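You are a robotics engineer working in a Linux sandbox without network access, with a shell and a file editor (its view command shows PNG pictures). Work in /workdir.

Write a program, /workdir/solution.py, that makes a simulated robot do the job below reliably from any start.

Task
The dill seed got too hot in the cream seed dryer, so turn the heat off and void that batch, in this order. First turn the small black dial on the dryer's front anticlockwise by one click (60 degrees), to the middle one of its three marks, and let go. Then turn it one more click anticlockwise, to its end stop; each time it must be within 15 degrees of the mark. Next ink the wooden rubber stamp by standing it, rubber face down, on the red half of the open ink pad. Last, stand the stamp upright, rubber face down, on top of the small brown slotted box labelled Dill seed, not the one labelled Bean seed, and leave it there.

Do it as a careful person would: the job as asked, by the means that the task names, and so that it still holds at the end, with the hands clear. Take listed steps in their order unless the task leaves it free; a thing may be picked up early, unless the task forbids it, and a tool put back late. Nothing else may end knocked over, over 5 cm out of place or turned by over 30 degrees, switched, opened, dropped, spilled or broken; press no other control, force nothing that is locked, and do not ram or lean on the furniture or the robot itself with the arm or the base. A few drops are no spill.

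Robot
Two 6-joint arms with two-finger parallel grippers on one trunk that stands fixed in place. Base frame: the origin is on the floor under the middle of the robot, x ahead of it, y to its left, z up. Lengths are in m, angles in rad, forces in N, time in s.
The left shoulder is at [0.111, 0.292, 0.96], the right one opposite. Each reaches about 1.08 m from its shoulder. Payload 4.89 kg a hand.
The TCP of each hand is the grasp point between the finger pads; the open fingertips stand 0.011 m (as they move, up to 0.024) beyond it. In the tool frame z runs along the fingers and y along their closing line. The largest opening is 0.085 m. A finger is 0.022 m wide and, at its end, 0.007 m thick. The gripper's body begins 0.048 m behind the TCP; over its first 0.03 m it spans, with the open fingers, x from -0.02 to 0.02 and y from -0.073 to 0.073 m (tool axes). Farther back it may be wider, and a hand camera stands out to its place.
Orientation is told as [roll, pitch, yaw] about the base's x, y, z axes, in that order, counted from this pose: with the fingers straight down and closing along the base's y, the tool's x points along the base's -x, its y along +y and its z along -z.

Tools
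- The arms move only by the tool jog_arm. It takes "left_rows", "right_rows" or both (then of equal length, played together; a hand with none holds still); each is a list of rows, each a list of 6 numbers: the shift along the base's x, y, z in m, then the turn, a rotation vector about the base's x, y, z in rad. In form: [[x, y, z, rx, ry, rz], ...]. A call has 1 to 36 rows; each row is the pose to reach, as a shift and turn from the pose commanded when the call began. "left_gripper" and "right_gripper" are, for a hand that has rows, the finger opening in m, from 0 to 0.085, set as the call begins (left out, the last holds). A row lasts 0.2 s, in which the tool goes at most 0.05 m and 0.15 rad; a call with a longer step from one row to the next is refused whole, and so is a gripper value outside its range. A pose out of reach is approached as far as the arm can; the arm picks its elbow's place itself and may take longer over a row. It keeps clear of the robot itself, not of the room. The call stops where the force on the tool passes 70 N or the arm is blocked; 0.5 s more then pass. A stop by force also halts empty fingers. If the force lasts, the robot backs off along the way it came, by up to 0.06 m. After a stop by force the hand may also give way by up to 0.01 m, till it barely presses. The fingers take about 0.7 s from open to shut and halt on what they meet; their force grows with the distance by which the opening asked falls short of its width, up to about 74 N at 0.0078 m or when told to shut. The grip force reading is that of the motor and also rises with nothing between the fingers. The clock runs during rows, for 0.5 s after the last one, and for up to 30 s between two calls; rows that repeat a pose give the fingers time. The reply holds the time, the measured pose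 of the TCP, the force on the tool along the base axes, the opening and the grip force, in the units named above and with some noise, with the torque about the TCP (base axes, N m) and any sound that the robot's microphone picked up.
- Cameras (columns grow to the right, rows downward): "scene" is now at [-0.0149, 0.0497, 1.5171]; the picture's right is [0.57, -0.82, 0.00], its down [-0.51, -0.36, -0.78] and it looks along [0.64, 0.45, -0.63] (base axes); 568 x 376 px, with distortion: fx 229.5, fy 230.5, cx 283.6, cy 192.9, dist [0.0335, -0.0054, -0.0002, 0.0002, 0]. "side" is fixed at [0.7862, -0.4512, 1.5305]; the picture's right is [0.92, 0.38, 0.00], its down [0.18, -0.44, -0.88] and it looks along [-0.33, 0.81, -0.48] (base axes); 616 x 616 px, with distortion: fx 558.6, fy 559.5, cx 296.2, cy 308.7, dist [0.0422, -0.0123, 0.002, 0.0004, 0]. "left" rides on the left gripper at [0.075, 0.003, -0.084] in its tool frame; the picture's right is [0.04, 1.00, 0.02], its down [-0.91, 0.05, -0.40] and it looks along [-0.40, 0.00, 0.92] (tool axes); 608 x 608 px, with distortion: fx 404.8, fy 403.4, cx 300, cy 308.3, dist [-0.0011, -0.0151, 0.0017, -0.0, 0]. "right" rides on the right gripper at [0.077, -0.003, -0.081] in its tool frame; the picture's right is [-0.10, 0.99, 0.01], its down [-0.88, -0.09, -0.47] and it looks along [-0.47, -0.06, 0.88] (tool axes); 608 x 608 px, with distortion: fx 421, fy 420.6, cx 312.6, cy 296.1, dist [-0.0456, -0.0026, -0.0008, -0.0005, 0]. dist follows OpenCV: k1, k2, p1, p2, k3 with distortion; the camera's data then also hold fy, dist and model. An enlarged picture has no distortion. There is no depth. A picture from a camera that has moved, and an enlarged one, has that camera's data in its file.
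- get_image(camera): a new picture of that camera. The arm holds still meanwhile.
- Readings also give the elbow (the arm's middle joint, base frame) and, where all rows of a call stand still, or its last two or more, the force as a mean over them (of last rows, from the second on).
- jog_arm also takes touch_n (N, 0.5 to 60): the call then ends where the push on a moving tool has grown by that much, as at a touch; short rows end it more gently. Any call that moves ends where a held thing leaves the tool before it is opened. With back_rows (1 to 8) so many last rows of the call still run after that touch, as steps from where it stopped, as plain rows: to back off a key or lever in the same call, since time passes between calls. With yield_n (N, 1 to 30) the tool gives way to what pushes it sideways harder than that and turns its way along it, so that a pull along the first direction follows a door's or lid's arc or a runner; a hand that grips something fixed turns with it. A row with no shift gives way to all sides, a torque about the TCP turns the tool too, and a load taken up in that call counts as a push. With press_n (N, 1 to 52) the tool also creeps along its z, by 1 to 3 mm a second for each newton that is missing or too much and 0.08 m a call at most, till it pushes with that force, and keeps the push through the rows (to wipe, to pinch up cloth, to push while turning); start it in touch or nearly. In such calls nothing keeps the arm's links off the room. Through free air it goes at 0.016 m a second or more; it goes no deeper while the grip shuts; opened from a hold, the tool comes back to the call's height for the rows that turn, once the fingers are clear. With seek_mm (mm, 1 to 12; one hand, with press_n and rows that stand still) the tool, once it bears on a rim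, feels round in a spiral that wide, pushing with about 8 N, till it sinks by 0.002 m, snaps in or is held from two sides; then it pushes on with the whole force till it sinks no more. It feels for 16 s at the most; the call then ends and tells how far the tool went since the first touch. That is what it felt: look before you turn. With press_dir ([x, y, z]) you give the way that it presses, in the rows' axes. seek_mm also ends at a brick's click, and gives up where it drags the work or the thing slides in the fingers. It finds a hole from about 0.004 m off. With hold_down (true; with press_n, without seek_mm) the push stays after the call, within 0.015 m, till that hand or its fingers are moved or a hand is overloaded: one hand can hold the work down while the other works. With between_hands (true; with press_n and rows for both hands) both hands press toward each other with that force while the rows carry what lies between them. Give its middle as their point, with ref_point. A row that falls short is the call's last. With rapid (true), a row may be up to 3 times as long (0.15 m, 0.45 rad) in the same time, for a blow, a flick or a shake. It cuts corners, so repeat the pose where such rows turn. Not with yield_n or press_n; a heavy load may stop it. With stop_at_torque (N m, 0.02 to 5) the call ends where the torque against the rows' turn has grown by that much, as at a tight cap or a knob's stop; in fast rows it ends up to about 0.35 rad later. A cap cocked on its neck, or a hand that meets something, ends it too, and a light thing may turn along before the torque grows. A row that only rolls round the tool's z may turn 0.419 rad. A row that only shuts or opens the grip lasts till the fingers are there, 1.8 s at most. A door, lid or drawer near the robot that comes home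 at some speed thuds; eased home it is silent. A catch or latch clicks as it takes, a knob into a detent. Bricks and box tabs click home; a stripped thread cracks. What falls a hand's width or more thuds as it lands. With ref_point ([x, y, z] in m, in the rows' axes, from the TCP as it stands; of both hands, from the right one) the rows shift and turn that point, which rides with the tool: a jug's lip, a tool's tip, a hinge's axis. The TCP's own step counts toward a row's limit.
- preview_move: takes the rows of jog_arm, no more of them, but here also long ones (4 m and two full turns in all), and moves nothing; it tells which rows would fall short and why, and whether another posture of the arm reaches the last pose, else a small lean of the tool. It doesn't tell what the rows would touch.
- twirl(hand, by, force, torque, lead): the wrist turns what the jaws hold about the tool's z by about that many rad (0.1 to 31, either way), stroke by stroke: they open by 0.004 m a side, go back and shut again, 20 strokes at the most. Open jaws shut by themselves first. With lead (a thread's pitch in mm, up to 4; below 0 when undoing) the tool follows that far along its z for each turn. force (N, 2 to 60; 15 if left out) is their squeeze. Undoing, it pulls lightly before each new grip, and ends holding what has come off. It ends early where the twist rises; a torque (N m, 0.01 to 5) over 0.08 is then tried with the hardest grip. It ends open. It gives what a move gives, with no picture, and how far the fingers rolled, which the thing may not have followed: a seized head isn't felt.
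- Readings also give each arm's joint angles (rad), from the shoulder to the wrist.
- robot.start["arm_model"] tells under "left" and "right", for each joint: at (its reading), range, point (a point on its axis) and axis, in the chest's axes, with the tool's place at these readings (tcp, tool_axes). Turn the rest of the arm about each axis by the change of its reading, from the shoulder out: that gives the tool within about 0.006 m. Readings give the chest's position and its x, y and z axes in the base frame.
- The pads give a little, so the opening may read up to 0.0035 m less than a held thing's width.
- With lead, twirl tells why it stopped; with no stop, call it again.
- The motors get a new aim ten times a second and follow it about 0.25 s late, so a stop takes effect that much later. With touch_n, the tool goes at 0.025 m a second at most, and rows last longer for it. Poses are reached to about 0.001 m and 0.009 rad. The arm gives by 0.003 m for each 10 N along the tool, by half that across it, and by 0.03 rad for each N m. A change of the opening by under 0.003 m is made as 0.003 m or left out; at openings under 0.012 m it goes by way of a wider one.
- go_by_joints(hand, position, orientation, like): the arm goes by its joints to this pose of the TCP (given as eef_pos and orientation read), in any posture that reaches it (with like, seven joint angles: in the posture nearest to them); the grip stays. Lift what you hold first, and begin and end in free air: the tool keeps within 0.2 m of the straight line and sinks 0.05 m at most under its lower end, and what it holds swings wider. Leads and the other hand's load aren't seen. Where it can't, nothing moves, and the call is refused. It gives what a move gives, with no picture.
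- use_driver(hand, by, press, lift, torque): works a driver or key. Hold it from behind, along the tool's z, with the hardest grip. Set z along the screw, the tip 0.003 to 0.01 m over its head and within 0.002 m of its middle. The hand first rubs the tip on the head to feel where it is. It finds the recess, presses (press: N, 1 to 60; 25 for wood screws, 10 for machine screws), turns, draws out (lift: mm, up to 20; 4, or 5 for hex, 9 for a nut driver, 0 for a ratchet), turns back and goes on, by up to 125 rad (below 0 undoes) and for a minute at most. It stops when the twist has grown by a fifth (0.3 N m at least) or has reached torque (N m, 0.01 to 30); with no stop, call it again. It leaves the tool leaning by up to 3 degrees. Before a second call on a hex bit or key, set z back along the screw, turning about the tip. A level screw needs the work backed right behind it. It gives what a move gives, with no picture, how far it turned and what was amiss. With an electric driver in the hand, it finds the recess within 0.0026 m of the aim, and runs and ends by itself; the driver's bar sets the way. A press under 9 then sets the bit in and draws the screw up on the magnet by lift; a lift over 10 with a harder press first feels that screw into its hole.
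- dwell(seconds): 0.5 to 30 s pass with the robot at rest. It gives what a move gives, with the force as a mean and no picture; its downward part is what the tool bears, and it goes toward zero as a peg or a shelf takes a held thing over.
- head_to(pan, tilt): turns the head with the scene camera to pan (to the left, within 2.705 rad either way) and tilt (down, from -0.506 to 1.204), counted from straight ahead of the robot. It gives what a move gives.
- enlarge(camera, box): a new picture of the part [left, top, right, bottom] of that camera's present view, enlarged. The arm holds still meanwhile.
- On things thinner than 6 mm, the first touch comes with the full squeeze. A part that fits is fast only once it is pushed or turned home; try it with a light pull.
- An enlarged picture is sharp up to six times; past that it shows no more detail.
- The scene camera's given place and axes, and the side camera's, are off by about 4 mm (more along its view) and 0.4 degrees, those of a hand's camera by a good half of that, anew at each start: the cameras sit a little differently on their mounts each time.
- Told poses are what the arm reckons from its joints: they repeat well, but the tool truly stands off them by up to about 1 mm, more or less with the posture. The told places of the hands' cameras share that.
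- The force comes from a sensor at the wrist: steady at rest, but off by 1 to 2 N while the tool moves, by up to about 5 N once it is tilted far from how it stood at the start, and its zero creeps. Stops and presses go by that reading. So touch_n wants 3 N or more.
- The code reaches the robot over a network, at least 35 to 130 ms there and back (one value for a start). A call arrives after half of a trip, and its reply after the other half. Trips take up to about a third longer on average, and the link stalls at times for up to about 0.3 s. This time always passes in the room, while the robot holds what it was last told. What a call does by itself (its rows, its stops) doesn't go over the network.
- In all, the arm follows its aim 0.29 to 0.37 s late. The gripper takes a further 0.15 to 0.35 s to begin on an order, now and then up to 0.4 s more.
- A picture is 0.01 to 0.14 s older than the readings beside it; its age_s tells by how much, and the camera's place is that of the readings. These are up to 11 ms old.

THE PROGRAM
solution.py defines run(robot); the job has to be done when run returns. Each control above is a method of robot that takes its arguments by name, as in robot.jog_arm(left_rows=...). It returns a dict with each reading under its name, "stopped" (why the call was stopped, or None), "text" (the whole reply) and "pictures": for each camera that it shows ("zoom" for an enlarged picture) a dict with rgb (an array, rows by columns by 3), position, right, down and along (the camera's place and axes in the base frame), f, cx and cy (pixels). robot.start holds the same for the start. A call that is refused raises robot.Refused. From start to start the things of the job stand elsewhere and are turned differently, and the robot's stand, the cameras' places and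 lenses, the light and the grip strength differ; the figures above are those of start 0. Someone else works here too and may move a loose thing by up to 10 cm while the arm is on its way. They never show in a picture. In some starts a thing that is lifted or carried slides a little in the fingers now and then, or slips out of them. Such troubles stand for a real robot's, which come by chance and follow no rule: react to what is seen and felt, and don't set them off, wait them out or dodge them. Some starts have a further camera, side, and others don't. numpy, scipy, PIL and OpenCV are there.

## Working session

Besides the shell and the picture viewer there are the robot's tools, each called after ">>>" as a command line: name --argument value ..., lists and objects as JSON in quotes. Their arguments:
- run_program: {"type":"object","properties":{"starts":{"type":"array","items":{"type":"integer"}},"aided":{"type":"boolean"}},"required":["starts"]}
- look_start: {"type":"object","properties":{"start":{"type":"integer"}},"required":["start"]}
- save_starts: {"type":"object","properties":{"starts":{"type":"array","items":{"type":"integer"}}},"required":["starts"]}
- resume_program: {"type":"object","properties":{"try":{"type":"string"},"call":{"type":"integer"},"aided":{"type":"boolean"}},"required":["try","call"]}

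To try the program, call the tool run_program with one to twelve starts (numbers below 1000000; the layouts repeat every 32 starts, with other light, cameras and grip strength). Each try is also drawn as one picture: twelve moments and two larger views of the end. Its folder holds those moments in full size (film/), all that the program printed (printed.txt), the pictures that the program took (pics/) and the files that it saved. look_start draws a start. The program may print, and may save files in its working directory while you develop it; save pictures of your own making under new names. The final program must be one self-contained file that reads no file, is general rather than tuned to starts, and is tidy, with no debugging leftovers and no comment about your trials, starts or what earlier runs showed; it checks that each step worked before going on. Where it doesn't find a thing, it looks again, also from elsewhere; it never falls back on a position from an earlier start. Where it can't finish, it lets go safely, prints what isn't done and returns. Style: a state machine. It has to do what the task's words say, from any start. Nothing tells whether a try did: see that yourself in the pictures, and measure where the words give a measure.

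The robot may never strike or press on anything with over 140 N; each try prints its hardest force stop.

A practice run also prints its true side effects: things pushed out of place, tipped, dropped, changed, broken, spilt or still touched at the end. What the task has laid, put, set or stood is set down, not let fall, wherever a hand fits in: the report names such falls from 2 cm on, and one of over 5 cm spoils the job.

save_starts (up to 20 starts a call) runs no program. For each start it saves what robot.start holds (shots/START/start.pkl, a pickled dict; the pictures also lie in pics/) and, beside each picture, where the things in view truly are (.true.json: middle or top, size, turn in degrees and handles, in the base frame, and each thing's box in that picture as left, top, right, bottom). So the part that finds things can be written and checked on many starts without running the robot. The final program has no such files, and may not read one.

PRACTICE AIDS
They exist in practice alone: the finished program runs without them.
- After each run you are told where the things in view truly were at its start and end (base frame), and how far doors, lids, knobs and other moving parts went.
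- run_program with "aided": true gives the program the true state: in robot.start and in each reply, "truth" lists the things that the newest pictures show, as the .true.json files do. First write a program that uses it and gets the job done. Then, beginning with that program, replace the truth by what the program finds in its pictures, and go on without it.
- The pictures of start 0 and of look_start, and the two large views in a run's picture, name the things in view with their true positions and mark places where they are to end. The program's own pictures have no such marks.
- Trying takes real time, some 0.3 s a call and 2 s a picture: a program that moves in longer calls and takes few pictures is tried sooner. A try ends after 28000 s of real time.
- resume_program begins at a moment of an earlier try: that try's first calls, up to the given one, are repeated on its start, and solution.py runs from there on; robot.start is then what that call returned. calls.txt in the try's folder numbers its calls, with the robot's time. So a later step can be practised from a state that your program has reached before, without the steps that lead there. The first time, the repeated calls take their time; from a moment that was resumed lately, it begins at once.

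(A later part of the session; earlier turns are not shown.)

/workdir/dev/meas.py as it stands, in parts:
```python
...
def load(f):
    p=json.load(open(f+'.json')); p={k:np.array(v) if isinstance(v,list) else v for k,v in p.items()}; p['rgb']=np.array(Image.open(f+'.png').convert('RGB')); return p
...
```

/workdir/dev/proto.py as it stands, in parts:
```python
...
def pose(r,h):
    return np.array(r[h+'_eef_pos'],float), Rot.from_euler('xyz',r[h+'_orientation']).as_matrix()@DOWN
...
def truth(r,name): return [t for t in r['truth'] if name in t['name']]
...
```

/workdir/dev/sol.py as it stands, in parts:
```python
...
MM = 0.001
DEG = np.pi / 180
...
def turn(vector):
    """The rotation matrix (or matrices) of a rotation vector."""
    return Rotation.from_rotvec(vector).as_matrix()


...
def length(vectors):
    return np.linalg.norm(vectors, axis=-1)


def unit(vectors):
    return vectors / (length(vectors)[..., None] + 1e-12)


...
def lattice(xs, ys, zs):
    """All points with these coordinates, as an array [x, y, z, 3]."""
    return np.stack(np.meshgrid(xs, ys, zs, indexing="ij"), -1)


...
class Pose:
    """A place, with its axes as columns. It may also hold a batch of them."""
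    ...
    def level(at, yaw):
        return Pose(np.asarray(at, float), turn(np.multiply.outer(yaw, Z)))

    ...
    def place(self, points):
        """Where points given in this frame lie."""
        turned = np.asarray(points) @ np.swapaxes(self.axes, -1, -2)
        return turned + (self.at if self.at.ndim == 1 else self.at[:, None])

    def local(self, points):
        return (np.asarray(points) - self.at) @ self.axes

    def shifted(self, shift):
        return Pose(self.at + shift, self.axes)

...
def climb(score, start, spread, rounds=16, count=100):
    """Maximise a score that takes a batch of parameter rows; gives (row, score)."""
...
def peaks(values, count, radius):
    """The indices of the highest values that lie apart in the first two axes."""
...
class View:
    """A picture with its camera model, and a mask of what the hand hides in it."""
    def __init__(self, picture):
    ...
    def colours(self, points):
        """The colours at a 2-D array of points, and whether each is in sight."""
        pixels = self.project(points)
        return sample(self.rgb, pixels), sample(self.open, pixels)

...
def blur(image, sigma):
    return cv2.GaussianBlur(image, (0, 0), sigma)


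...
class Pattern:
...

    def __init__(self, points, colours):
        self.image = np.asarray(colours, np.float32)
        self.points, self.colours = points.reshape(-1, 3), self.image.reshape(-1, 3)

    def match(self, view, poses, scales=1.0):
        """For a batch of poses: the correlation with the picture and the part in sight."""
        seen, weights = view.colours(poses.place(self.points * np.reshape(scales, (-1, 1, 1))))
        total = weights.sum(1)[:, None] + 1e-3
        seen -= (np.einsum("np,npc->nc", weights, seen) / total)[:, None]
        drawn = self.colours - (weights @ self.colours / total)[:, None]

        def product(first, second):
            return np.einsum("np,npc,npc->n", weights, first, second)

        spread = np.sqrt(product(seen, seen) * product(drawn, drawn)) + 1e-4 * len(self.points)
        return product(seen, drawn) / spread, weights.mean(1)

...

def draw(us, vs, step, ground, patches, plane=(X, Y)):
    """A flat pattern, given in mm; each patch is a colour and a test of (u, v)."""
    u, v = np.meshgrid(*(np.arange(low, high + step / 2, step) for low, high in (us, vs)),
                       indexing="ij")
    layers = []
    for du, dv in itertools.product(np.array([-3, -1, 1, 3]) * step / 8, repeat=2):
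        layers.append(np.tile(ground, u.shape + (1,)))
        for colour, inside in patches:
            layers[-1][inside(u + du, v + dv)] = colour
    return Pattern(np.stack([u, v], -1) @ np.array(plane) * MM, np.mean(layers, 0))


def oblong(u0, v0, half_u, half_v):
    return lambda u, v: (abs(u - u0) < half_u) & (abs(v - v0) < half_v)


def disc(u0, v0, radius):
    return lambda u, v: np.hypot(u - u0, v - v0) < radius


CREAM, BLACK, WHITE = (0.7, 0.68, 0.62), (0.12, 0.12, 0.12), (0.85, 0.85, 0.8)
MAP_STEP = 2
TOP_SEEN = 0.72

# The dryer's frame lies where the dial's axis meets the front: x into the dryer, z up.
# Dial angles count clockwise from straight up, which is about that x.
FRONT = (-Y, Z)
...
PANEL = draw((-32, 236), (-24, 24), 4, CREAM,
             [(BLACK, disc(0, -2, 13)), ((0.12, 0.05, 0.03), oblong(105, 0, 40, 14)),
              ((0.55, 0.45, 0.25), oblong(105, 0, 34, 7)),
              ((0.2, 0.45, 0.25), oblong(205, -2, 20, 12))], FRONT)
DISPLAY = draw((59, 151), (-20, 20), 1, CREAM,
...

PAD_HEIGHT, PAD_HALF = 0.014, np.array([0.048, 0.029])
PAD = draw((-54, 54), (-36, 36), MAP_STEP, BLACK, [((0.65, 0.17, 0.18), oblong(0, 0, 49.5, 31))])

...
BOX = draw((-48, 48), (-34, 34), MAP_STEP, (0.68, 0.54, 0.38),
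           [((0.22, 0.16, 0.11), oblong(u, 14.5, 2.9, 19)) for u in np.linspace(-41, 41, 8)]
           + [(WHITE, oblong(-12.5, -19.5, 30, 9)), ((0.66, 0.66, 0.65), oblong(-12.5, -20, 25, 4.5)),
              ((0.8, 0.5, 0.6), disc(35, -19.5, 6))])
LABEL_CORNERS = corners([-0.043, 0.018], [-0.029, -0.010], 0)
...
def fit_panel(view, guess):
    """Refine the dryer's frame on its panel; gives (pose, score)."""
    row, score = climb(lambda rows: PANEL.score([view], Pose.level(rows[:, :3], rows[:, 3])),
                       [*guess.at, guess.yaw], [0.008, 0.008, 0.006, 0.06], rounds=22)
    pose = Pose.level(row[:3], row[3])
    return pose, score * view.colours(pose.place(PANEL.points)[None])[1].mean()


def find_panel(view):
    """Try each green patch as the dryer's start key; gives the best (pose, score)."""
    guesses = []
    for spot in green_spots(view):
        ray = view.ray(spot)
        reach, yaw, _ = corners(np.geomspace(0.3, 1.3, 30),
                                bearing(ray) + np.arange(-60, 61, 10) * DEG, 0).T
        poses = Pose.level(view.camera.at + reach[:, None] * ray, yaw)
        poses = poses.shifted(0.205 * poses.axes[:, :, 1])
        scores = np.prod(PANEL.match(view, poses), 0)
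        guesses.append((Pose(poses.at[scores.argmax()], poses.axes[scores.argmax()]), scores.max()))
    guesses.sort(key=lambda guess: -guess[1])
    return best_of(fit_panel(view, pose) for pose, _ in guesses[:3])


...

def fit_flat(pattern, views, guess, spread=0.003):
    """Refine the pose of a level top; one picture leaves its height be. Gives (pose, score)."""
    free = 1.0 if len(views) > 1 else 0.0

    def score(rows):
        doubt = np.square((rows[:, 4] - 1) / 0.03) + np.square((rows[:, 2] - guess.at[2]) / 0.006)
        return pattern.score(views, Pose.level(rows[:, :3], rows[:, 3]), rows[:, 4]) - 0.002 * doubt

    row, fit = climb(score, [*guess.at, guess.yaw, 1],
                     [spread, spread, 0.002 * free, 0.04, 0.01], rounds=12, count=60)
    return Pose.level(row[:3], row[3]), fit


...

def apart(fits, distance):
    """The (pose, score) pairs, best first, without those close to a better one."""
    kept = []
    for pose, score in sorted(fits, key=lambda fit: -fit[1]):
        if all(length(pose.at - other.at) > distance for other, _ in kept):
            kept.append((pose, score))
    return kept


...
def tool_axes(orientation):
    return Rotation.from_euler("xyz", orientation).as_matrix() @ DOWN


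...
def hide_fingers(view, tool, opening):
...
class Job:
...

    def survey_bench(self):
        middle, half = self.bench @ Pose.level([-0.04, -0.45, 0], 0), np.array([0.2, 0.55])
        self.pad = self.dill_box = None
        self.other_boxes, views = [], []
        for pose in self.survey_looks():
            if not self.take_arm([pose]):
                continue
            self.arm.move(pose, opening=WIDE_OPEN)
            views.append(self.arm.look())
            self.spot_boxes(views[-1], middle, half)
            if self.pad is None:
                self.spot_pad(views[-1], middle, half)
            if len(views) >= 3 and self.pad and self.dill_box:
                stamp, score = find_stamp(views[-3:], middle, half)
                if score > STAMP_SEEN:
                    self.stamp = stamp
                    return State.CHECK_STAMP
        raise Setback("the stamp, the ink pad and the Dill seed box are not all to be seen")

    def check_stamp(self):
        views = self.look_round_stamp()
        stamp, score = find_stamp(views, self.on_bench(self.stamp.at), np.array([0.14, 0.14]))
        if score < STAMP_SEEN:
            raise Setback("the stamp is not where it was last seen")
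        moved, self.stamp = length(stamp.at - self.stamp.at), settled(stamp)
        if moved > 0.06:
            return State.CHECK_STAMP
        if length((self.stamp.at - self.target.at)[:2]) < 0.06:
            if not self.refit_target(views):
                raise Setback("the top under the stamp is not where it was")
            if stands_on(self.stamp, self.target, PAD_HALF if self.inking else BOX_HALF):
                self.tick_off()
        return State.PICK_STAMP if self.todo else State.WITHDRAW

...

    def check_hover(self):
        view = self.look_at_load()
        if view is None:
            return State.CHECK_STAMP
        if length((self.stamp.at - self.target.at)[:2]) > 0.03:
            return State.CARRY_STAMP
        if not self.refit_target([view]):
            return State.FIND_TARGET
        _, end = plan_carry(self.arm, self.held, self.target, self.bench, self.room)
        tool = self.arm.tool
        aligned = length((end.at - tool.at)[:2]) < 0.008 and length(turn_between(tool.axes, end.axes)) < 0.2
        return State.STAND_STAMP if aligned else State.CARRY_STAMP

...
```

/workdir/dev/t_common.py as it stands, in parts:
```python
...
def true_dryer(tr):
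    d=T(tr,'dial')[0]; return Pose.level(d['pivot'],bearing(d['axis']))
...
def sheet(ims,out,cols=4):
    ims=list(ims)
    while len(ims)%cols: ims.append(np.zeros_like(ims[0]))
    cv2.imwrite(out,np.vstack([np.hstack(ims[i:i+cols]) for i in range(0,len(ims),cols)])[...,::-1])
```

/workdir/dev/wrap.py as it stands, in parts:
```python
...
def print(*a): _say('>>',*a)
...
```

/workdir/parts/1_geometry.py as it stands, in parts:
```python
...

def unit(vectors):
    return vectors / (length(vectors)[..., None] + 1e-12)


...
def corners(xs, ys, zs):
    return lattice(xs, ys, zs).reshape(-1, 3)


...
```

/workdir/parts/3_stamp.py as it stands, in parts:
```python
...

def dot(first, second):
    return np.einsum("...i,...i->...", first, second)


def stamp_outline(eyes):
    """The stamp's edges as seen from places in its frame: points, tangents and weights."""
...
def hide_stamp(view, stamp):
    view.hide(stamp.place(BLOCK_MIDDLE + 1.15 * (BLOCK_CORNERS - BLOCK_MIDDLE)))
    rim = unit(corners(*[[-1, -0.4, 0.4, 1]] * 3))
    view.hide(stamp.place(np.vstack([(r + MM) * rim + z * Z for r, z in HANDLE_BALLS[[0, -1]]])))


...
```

```bash
cd /workdir && cat >> dev/t_common.py <<'E'
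class Shot: pass
def shots(run):
    out={};last=None;tr={}
    for i,(n,k,r,state) in enumerate(pickle.load(open((run if '/' in run else '/workdir/runs/'+run)+'/log.pkl','rb'))):
        if 'left_eef_pos' in r: last=r
        now={}
        for t in (r.get('truth') or [])[::-1]: tr[t['name']]=now[t['name']]=t
        if n in('get_image','enlarge'):
            p=list(r['pictures'].values())[0]; p['rgb']=cv2.imdecode(p['jpg'],1)
            s=Shot(); s.i=i; s.pic=p; s.cam=k['camera']; s.zoom=n=='enlarge'; s.state=state; s.truth=dict(tr); s.now=now; s.tool=None; s.r=last
            if s.cam!='scene':
                s.tool=Pose(np.array(last[s.cam+'_eef_pos']),tool_axes(last[s.cam+'_orientation'])); s.opening=last[s.cam+'_opening']
            out[i]=s
    return out
def view(s):
    v=View(s.pic)
    if s.tool: hide_fingers(v,s.tool,s.opening)
    return v
def tstamp(s):
    st=s.truth['rubber stamp']; ball=np.array(st['handles'][0]); ax=unit(ball-st['centre'])
    if st['tilt']<2: return Pose.level(ball+0.0015*Z,st['yaw']*DEG)
    z=turn(unit(np.cross(Z,ax))*st['tilt']*DEG)@Z; x=turn(st['yaw']*DEG*Z)@X; x=unit(x-z*(x@z))
    return Pose(ball+0.0015*ax,np.column_stack([x,np.cross(z,x),z]))
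def tbox(s): b=s.truth['seed drying box']; return Pose.level(np.array(b['centre'])+0.015*Z,b['yaw']*DEG)
def tpad(s): b=s.truth['ink pad']; return Pose.level(b['top'],b['yaw']*DEG)
def tdryer(s): return true_dryer(list(s.truth.values()))
def topview(v,p,half=0.075,size=400):
    a=np.linspace(-half,half,size); c,o=v.colours(p.place(lattice(a,a[::-1],0)[:,:,0].transpose(1,0,2)))
    return (np.clip(c*(0.55+0.45*o[...,None])*1.1,0,1)*255).astype(np.uint8)
def small(v,size=400): return cv2.resize((v.rgb*255).astype(np.uint8),(size,size),interpolation=cv2.INTER_AREA)
E
cat > dev/t1.py <<'E'
from t_common import *
ims=[]
S=shots('006_start38')
for i in [33,74,81,83,85,89,92]:
    if i not in S: i=min(S,key=lambda k:abs(k-i)+9*S[k].zoom)
    s=S[i]; v=view(s); hide_stamp(v,tstamp(s)); b=tbox(s); ims.append(topview(v,b))
    print(i,[round(float(fit_flat(BOX,[v],b.shifted(b.axes[:,0]*d),0.001)[1]),2) for d in(-0.012,0,0.012)])
ims.append(cv2.resize((BOX.image.transpose(1,0,2)[::-1]*255).astype(np.uint8),(400,400),interpolation=cv2.INTER_NEAREST))
S=shots('006_start1')
for i in sorted(S):
    if i>=73 and len(ims)<12 and not S[i].zoom: ims.append(small(view(S[i])))
sheet(ims,'/workdir/pics/m2.png')
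E
cd dev && OMP_NUM_THREADS=1 python3 t1.py; cd ..; grep -h "fit_dial" runs/00[56]_*/trace.txt | awk 'NR%2==0{printf "%s%s%s%s ",$3,$4,$5,$6}'; grep -h "find_flats.*box" runs/006_start38/trace.txt | head -3
```

```text
33 [0.76, 0.89, 0.82]
74 [0.85, 0.92, 0.77]
81 [0.77, 0.91, 0.78]
83 [0.65, 0.75, 0.68]
85 [0.59, 0.87, 0.74]
89 [0.79, 0.86, 0.7]
92 [0.71, 0.88, 0.75]
(0.73,[-0.5,1.0,-1.0]) (0.74,[0.7,0.6,-0.1]) (0.75,[-1.6,0.8,0.7]) (0.76,[-1.1,0.2,-1.4]) (0.75,[-0.3,-0.0,-0.4]) (0.73,[-0.4,0.0,0.0]) (0.76,[1.4,-0.2,-0.7]) (0.75,[-0.2,0.1,-0.8]) (0.75,[-0.5,1.2,0.2]) (0.75,[-0.1,-0.2,0.7]) (0.73,[-1.0,0.6,0.3]) (0.78,[-2.0,0.7,-0.6]) (0.77,[2.2,0.4,0.2]) (0.76,[-2.7,0.9,0.5]) (0.75,[-0.3,0.8,-0.6]) (0.75,[-0.9,0.1,1.0])     find_flats #29 ('box', [(0.95, [76, 119, -1]), (0.94, [-3, -1, -1])]) 3.1s
    find_flats #33 ('box', [(0.95, [77, 118, -1]), (0.89, [-3, -1, -1])]) 3.1s
    find_flats #36 ('box', [(0.8, [-8, -10, -1])]) 3.2s
```

View /workdir/pics/m2.png

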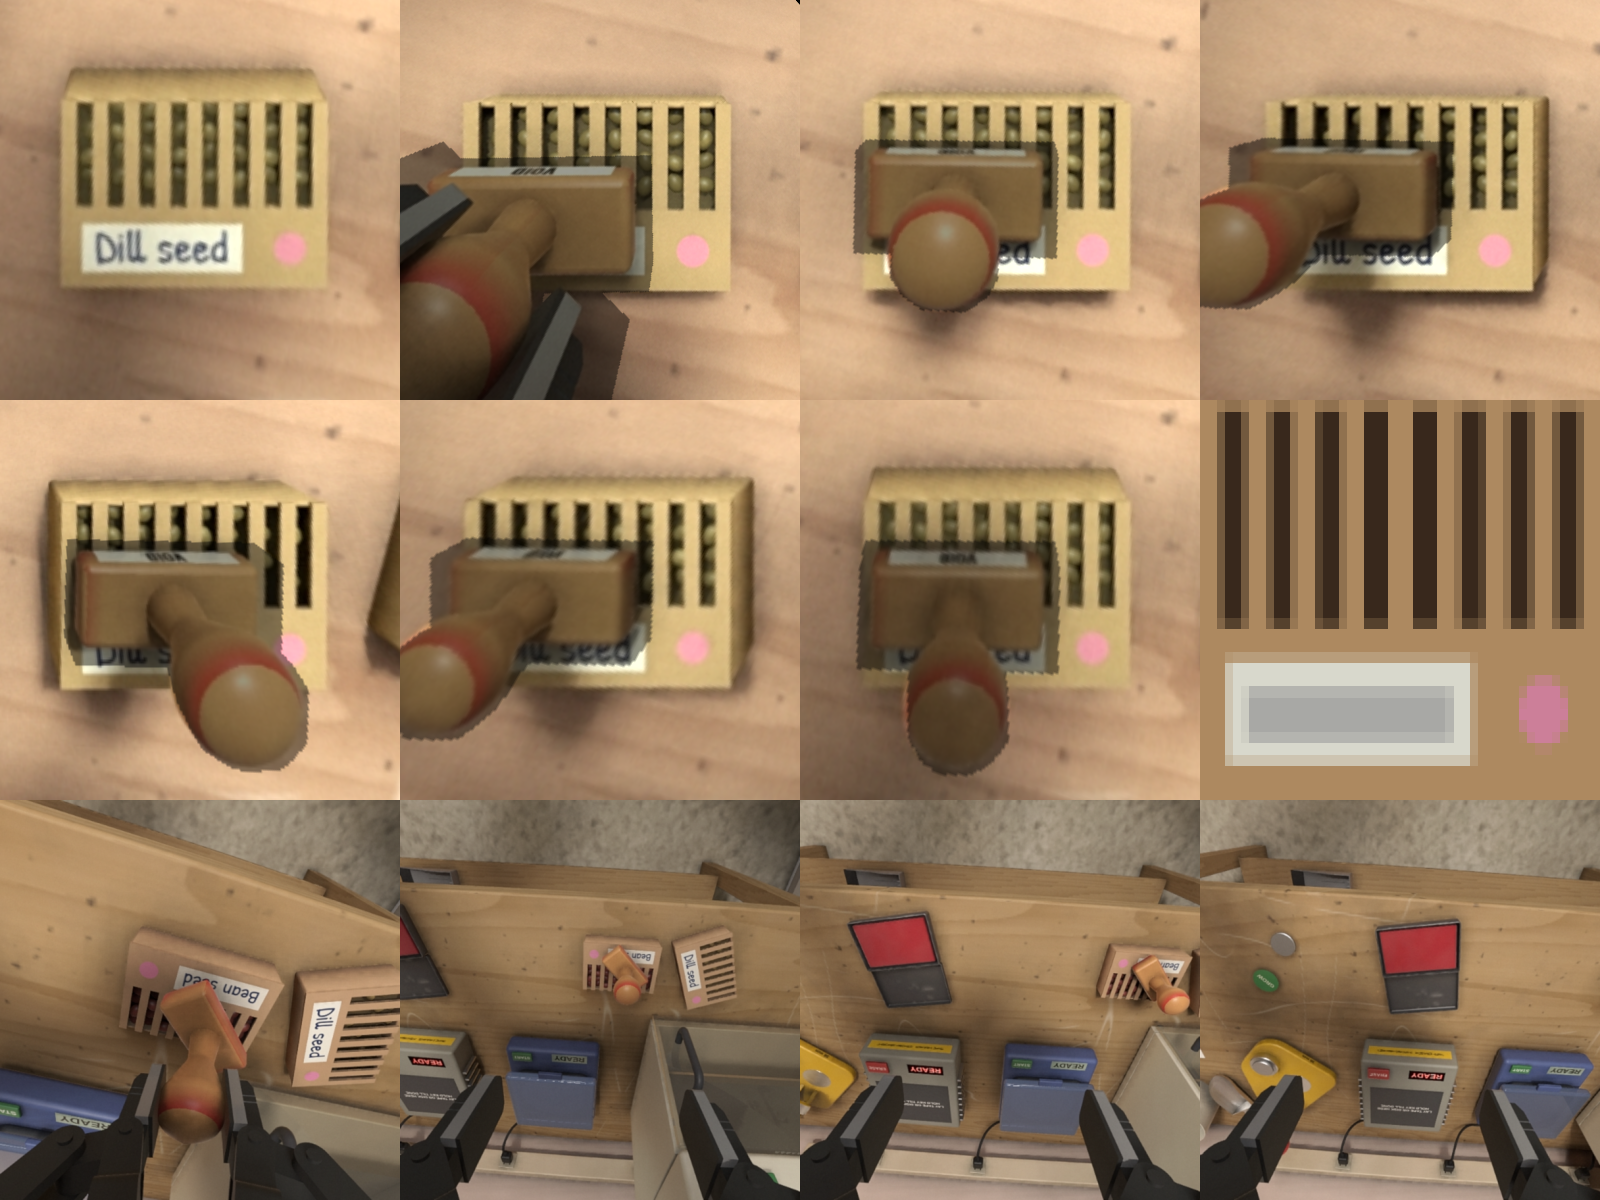

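```bash
cd /workdir && python3 - <<'E'
s=open('parts/2_vision.py').read()
a=s.index('    def match(self'); b=s.index('def draw(')
s=s[:a]+'''    def score(self, view, poses, scales=1.0):
        """For a batch of poses: the correlation with the picture, marked down where it is hidden."""
        seen, weights = view.colours(poses.place(self.points * np.reshape(scales, (-1, 1, 1))))
        total = weights.sum(1)[:, None] + 1e-3
        seen -= (np.einsum("np,npc->nc", weights, seen) / total)[:, None]
        drawn = self.colours - (weights @ self.colours / total)[:, None]

        def product(first, second):
            return np.einsum("np,npc,npc->n", weights, first, second)

        spread = np.sqrt(product(seen, seen) * product(drawn, drawn)) + 1e-4 * len(self.points)
        return product(seen, drawn) / spread * np.interp(weights.mean(1), *self.marks)


'''+s[b:]
s=s.replace('''    def __init__(self, points, colours):
        self.image''','''    def __init__(self, points, colours, marks):
        self.marks = marks  # parts in sight, and what a match counts for at each
        self.image''')
s=s.replace("def draw(us, vs, step, ground, patches, plane=(X, Y)):","def draw(us, vs, step, ground, patches, plane=(X, Y), marks=((0.1, 0.3), (0, 1))):")
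s=s.replace("np.mean(layers, 0))","np.mean(layers, 0), marks)")
s=s.replace("oblong(205, -2, 20, 12))], FRONT)","oblong(205, -2, 20, 12))], FRONT, ((0, 1), (0, 1)))")
s=s.replace("MAP_STEP = 2\nTOP_SEEN = 0.72\n","")
s=s.replace('''PAD_HEIGHT, PAD_HALF''','''MAP_STEP = 2
TOP_MARKS = ((0.1, 0.35, 1), (0, 0.9, 1))
TOP_SEEN = 0.68

PAD_HEIGHT, PAD_HALF''',1)
s=s.replace('''BLACK, [((0.65, 0.17, 0.18), oblong(0, 0, 49.5, 31))])''','''BLACK,
           [((0.65, 0.17, 0.18), oblong(0, 0, 49.5, 31))], marks=TOP_MARKS)''')
s=s.replace("disc(35, -19.5, 6))])","disc(35, -19.5, 6))], marks=TOP_MARKS)")
s=s.replace(".score([view],",".score(view,")
s=s.replace('''    pose = Pose.level(row[:3], row[3])
    return pose, score * view.colours(pose.place(PANEL.points)[None])[1].mean()
''','''    return Pose.level(row[:3], row[3]), score
''')
s=s.replace("np.prod(PANEL.match(view, poses), 0)","PANEL.score(view, poses)")
a=s.index('def fit_flat'); b=s.index('def apart')
s=s[:a]+'''def fit_top(pattern, view, guess):
    """Refine the pose of a level top at a known height; gives (pose, score)."""
    def poses(rows):
        return Pose.level(guess.place(rows[..., :3] * [1, 1, 0]), guess.yaw + rows[..., 2])

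    def score(rows):
        return pattern.score(view, poses(rows), rows[:, 3]) - 0.002 * np.square((rows[:, 3] - 1) / 0.02)

    slides = np.outer(np.arange(-26, 27) * MM, [1, 0, 0, 0])  # a fit may be off by whole slots
    row, fit = np.array([0, 0, 0, 1]), 0.0
    for _ in range(2):
        row = row + slides[score(row + slides).argmax()]
        row, fit = climb(score, row, [0.0015, 0.0015, 0.03, 0.008], rounds=6, count=40)
    return poses(row), fit


def find_tops(pattern, views, middle, half):
    """The (pose, score) of each level top like the pattern, within half of a middle pose."""
    side = np.arange(-length(half) - 0.06, length(half) + 0.06, MAP_STEP * MM)
    fits = []
    for view in views:
        guesses = []
        for yaw in np.arange(0, 90, 7.5) * DEG:
            points = Pose.level(middle.at, yaw).place(lattice(side, side, 0)[:, :, 0])
            top_view = filled_in(*view.colours(points))
            for quarter in range(4):
                image = np.ascontiguousarray(np.rot90(pattern.image, quarter))
                scores = cv2.matchTemplate(top_view, image, cv2.TM_CCOEFF_NORMED)
                for i, j in peaks(scores, 2, 25):
                    at = points[i + image.shape[0] // 2, j + image.shape[1] // 2]
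                    if (abs(middle.local(at)[:2]) < half).all():
                        guesses.append((Pose.level(at, yaw + quarter * 90 * DEG), scores[i, j]))
        fits += [fit_top(pattern, view, pose) for pose, _ in apart(guesses, 0.015)[:6]]
    return [fit for fit in apart(fits, 0.06) if fit[1] > TOP_SEEN]


def filled_in(colours, in_sight):
    """A map with its hidden parts blended in, and a little grain, so that they match nothing."""
    weights = np.dstack([in_sight] * 3)
    around = cv2.blur(colours * weights, (35, 35)) / (cv2.blur(weights, (35, 35)) + 1e-3)
    filled = around + weights * (colours - around)
    filled[::2, ::2] += 0.03
    return filled


'''+s[b:]
open('parts/2_vision.py','w').write(s)
E
cat > dev/t2.py <<'E'
from t_common import *
import sol; sol.TOP_SEEN=0.3
runs=sys.argv[1:]
for run in runs:
    S=shots(run); out={}
    for i,s in S.items():
        if s.zoom or s.state not in('survey_bench','check_hover','check_stamp') or i>95 or 'rubber stamp' not in s.now: continue
        v=view(s); st=tstamp(s); hide_stamp(v,st)
        for nm,pat,t in(('pad',PAD,tpad(s)),('box',BOX,tbox(s))):
            if s.state=='survey_bench':
                D=tdryer(s); mid=Pose(np.r_[D.place([-0.04,-0.45,0])[:2],t.at[2]],D.axes); half=np.array([0.2,0.55])
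            elif length((st.at-t.at)[:2])>0.03: continue
            else: mid=t; half=np.array([0.13,0.13])
            f=find_tops(pat,[v],mid,half); bean=tdryer(s).place([-0.086,-0.325,-0.222])
            tr=[(round(float(sc),2),int(length(p.at-t.at)*1000)) for p,sc in f if length(p.at-t.at)<0.05]
            fa=max([sc for p,sc in f if length(p.at-t.at)>0.05 and (nm=='pad' or length(p.at-bean)>0.05)],default=0)
            out.setdefault((nm,s.state[-5:]),[]).append(f"{tr[0][0] if tr else '-'}{'(%dmm)'%tr[0][1] if tr and tr[0][1]>6 else ''}/{fa:.2f}")
    print(run[-7:],' | '.join(f'{k[0]} {k[1]} '+' '.join(v).replace('0.','.') for k,v in sorted(out.items())),flush=True)
E
cd dev; export OMP_NUM_THREADS=1; python3 t2.py ../runs/005_* ../runs/006_start3* > /tmp/a.txt & sleep 2; python3 t2.py ../runs/006_start4* > /tmp/b.txt; wait; cat /tmp/a.txt /tmp/b.txt
```

```text
_start0 box bench .95/.00 .94/.59 .95/.58 | box hover .67(37mm)/.00 | box stamp .53(36mm)/.49 .78/.45 -/.56 | pad bench -/.53 .84/.44 .92/.41 | pad hover .81/.30 | pad stamp .78/.42 .75/.41 -/.43
_start4 box bench .92/.61 .93/.00 .92/.59 | box hover -/.00 | box stamp .77/.53 .47(46mm)/.60 .74/.52 | pad bench .87/.33 .87/.46 .82/.56 | pad hover .81/.54 | pad stamp .82/.48 .77/.47 .77/.49
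_start5 box bench .94/.00 .95/.46 .94/.50 | box hover -/.00 | box stamp .81/.50 -/.62 .58(48mm)/.58 | pad bench -/.00 .88/.49 .88/.52 | pad hover .79/.46 | pad stamp .76/.37 .79/.39 .77/.47
start34 box bench .93/.00 .95/.00 .9/.00 | box hover -/.62 | box stamp .8/.51 -/.56 .65(44mm)/.60 | pad bench -/.00 .86/.51 .85/.51 | pad hover -/.48 | pad stamp .78/.49 .74/.52 -/.48
start35 box bench .91/.00 .92/.00 .87/.00 | box hover -/.00 | box stamp .78/.52 .77/.54 .72/.55 | pad bench -/.52 .82/.52 .89/.53 | pad hover .73/.00 | pad stamp .72/.54 -/.51 .7/.47
start38 box bench .94/.00 .89/.00 .92/.61 .68(42mm)/.63 .68(48mm)/.00 -/.66 | box hover .76(30mm)/.55 | box stamp .71(39mm)/.53 .76(33mm)/.55 .67(41mm)/.59 | pad bench -/.39 .89/.49 .87/.47 -/.38 .89/.50 .87/.47 | pad hover -/.39 | pad stamp .73/.47 -/.42 .69/.43
start39 box bench .92/.59 .92/.00 .94/.57 | box hover -/.00 | box stamp .79/.58 .75/.59 .75/.58 | pad bench .79/.51 .81/.55 .88/.51 | pad hover .81/.51 | pad stamp .78/.51 .72/.51 .74/.47
start40 box bench .92/.00 .9/.00 .94/.62 | box hover .75(25mm)/.00 | box stamp .8/.54 .71(38mm)/.61 .74(25mm)/.56 | pad bench -/.36 .84/.54 .91/.51 | pad hover -/.64 | pad stamp .75/.48 .75/.48 -/.46
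start41 box bench .93/.60 .93/.58 | box hover -/.61 | box stamp .78/.50 .79/.59 -/.58 | pad bench -/.45 .89/.48
start42 box bench .95/.00 .95/.00 .95/.61 | box hover -/.48 | box stamp .79/.56 .79/.58 .77/.56 | pad bench -/.41 .91/.42 .89/.51 | pad hover .81/.44 | pad stamp .76/.45 .75/.46 .71/.48
start44 box bench .93/.63 .93/.65 .93/.54 | box hover .35(30mm)/.00 | pad bench -/.38 .81/.45 .87/.47 | pad hover .82/.00 | pad stamp .79/.41 .76/.41 .58/.50
start45 box bench .94/.61 .95/.64 .94/.62 | box hover .63(41mm)/.60 | box stamp .83/.43 -/.55 .62(45mm)/.55 | pad bench -/.53 .88/.47 .86/.52 | pad hover .81/.47 | pad stamp .8/.55 .75/.46 .76/.52
start46 box bench .93/.00 .91/.00 .94/.58 | box hover -/.63 | box stamp .83/.59 -/.59 .82/.64 | pad bench .83/.51 .86/.46 .77/.46 | pad hover .81/.49 | pad stamp .78/.48 .74/.48 -/.49
```

```bash
cd /workdir && python3 - <<'E'
s=open('parts/2_vision.py').read()
s=s.replace('''np.interp(weights.mean(1), *self.marks)

''','''np.interp(weights.mean(1), *self.marks)

    def score_map(self, colours, weights, quarters):
        """The same score at every point of a map, with the pattern turned by so many quarters."""
        image = np.rot90(self.image - self.colours.mean(0), quarters)
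        colours = colours - np.float32(self.colours.mean())

        def mean(values, drawn=None):
            if drawn is None:
                return cv2.blur(weights * values, image.shape[1::-1])
            return cv2.filter2D(weights * values, -1, drawn / drawn.size)

        part = mean(1) + 1e-3
        product, seen_spread, drawn_spread = 0, mean(dot(colours, colours)), mean(1, dot(image, image))
        for channel in range(3):
            seen, drawn = mean(colours[..., channel]), mean(1, image[..., channel])
            product += mean(colours[..., channel], image[..., channel]) - seen * drawn / part
            seen_spread -= seen * seen / part
            drawn_spread -= drawn * drawn / part
        return product / (np.sqrt(abs(seen_spread * drawn_spread)) + 1e-4) * np.interp(part, *self.marks)

''')
a=s.index('def find_tops'); b=s.index('def apart')
s=s[:a]+'''def find_tops(pattern, views, middle, half):
    """The (pose, score) of each level top like the pattern, within half of a middle pose."""
    rim = middle.place(corners(*np.outer(half + 0.06, [-1, 1]), 0))
    fits = []
    for view in views:
        guesses = []
        for yaw in np.arange(0, 90, 7.5) * DEG:
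            frame = Pose.level(middle.at, yaw)
            xs, ys = (np.arange(-end, end, MAP_STEP * MM) for end in frame.local(rim).max(0)[:2])
            points = frame.place(lattice(xs, ys, 0)[:, :, 0])
            within = (abs(middle.local(points)[..., :2]) < half).all(-1)
            colours, weights = view.colours(points)
            for quarters in range(4):
                scores = pattern.score_map(colours, weights, quarters) * within
                guesses += [(Pose.level(points[index], yaw + quarters * 90 * DEG), scores[index])
                            for index in peaks(scores, 2, 25) if scores[index] > TOP_SEEN - 0.15]
        fits += [fit_top(pattern, view, pose) for pose, _ in apart(guesses, 0.008)[:10]]
    return [fit for fit in apart(fits, 0.065) if fit[1] > TOP_SEEN]


'''+s[b:]
s=s.replace("apart(guesses, 0.008)[:10]]","apart(guesses, 0.03)[:5]]")
open('parts/2_vision.py','w').write(s)
s=open('parts/3_stamp.py').read()
d='''def dot(first, second):
    return np.einsum("...i,...i->...", first, second)


'''
s=s.replace(d,''); open('parts/3_stamp.py','w').write(s)
s=open('parts/1_geometry.py').read()
s=s.replace('def unit(',d+'def unit('); open('parts/1_geometry.py','w').write(s)
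E
cd dev; sed -i 's/TOP_SEEN=0.3/TOP_SEEN=0.5/' t2.py; export OMP_NUM_THREADS=1; time (python3 t2.py ../runs/005_* ../runs/006_start3* > /tmp/a.txt & sleep 2; python3 t2.py ../runs/006_start4* > /tmp/b.txt; wait); cat /tmp/a.txt /tmp/b.txt
```

```text
_start0 box bench .95/.63 .94/.62 .95/.60 | box hover .87/.50 | box stamp .76/.00 .78/.60 -/.54 | pad bench -/.53 .84/.51 .92/.00 | pad hover .8/.00 | pad stamp .78/.00 .75/.00 .68/.00
_start4 box bench .92/.63 .93/.00 .92/.62 | box hover .71/.60 | box stamp .77/.61 .73/.60 .74/.58 | pad bench .87/.00 .87/.00 .82/.56 | pad hover .82/.54 | pad stamp .82/.00 .77/.00 .77/.51
_start5 box bench .94/.62 .95/.62 .94/.57 | box hover .82/.00 | box stamp .81/.00 .75/.62 .84/.59 | pad bench -/.00 .88/.00 .88/.52 | pad hover .79/.52 | pad stamp .76/.00 .79/.00 .77/.00
start34 box bench .93/.62 .95/.63 .9/.62 | box hover .78/.62 | box stamp .8/.60 .71/.57 .75/.60 | pad bench -/.00 .86/.51 .85/.51 | pad hover .81/.00 | pad stamp .78/.00 .74/.52 .65/.00
start35 box bench .91/.63 .92/.00 .87/.59 | box hover .77/.55 | box stamp .78/.53 .77/.00 .71/.55 | pad bench -/.55 .82/.52 .89/.53 | pad hover .73/.54 | pad stamp .72/.54 .74/.51 .7/.00
start38 box bench .94/.64 .89/.64 .92/.66 .79/.64 .81/.00 .65(38mm)/.66 | box hover .84/.57 | box stamp .84/.62 .76(33mm)/.00 .78/.59 | pad bench -/.00 .89/.51 .87/.00 -/.00 .89/.51 .87/.51 | pad hover .77/.61 | pad stamp .73/.00 .7/.00 .69/.00
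start39 box bench .92/.64 .92/.64 .94/.57 | box hover .69/.58 | box stamp .79/.58 .75/.59 .75/.58 | pad bench .79/.51 .81/.55 .88/.51 | pad hover .8/.51 | pad stamp .78/.51 .71/.51 .74/.00
start40 box bench .92/.63 .9/.00 .94/.64 | box hover .83/.60 | box stamp .8/.56 .77/.61 .74(25mm)/.64 | pad bench -/.00 .85/.54 .91/.51 | pad hover .72/.64 | pad stamp .75/.00 .75/.00 .53/.00
start41 box bench .93/.61 .93/.00 | box hover .71/.61 | box stamp .78/.60 .79/.59 .72/.58 | pad bench -/.50 .89/.00
start42 box bench .95/.63 .95/.65 .95/.61 | box hover .77/.53 | box stamp .8/.56 .79/.58 .77/.56 | pad bench -/.00 .91/.50 .89/.52 | pad hover .79/.54 | pad stamp .76/.00 .75/.00 .71/.00
start44 box bench .93/.63 .93/.65 .93/.56 | box hover .85/.58 | pad bench -/.00 .81/.55 .87/.00 | pad hover .82/.00 | pad stamp .79/.00 .76/.00 .58/.50
start45 box bench .94/.61 .95/.65 .94/.62 | box hover .85/.60 | box stamp .83/.60 .75/.62 .85/.55 | pad bench -/.53 .88/.50 .86/.54 | pad hover .81/.00 | pad stamp .8/.55 .75/.00 .76/.00
start46 box bench .93/.63 .91/.64 .94/.62 | box hover .68/.63 | box stamp .83/.64 .75/.60 .79/.64 | pad bench .83/.51 .86/.00 .77/.00 | pad hover .77/.00 | pad stamp .78/.00 .74/.00 .54/.00
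real	5m48.342s
user	9m49.489s
sys	0m2.556s
```

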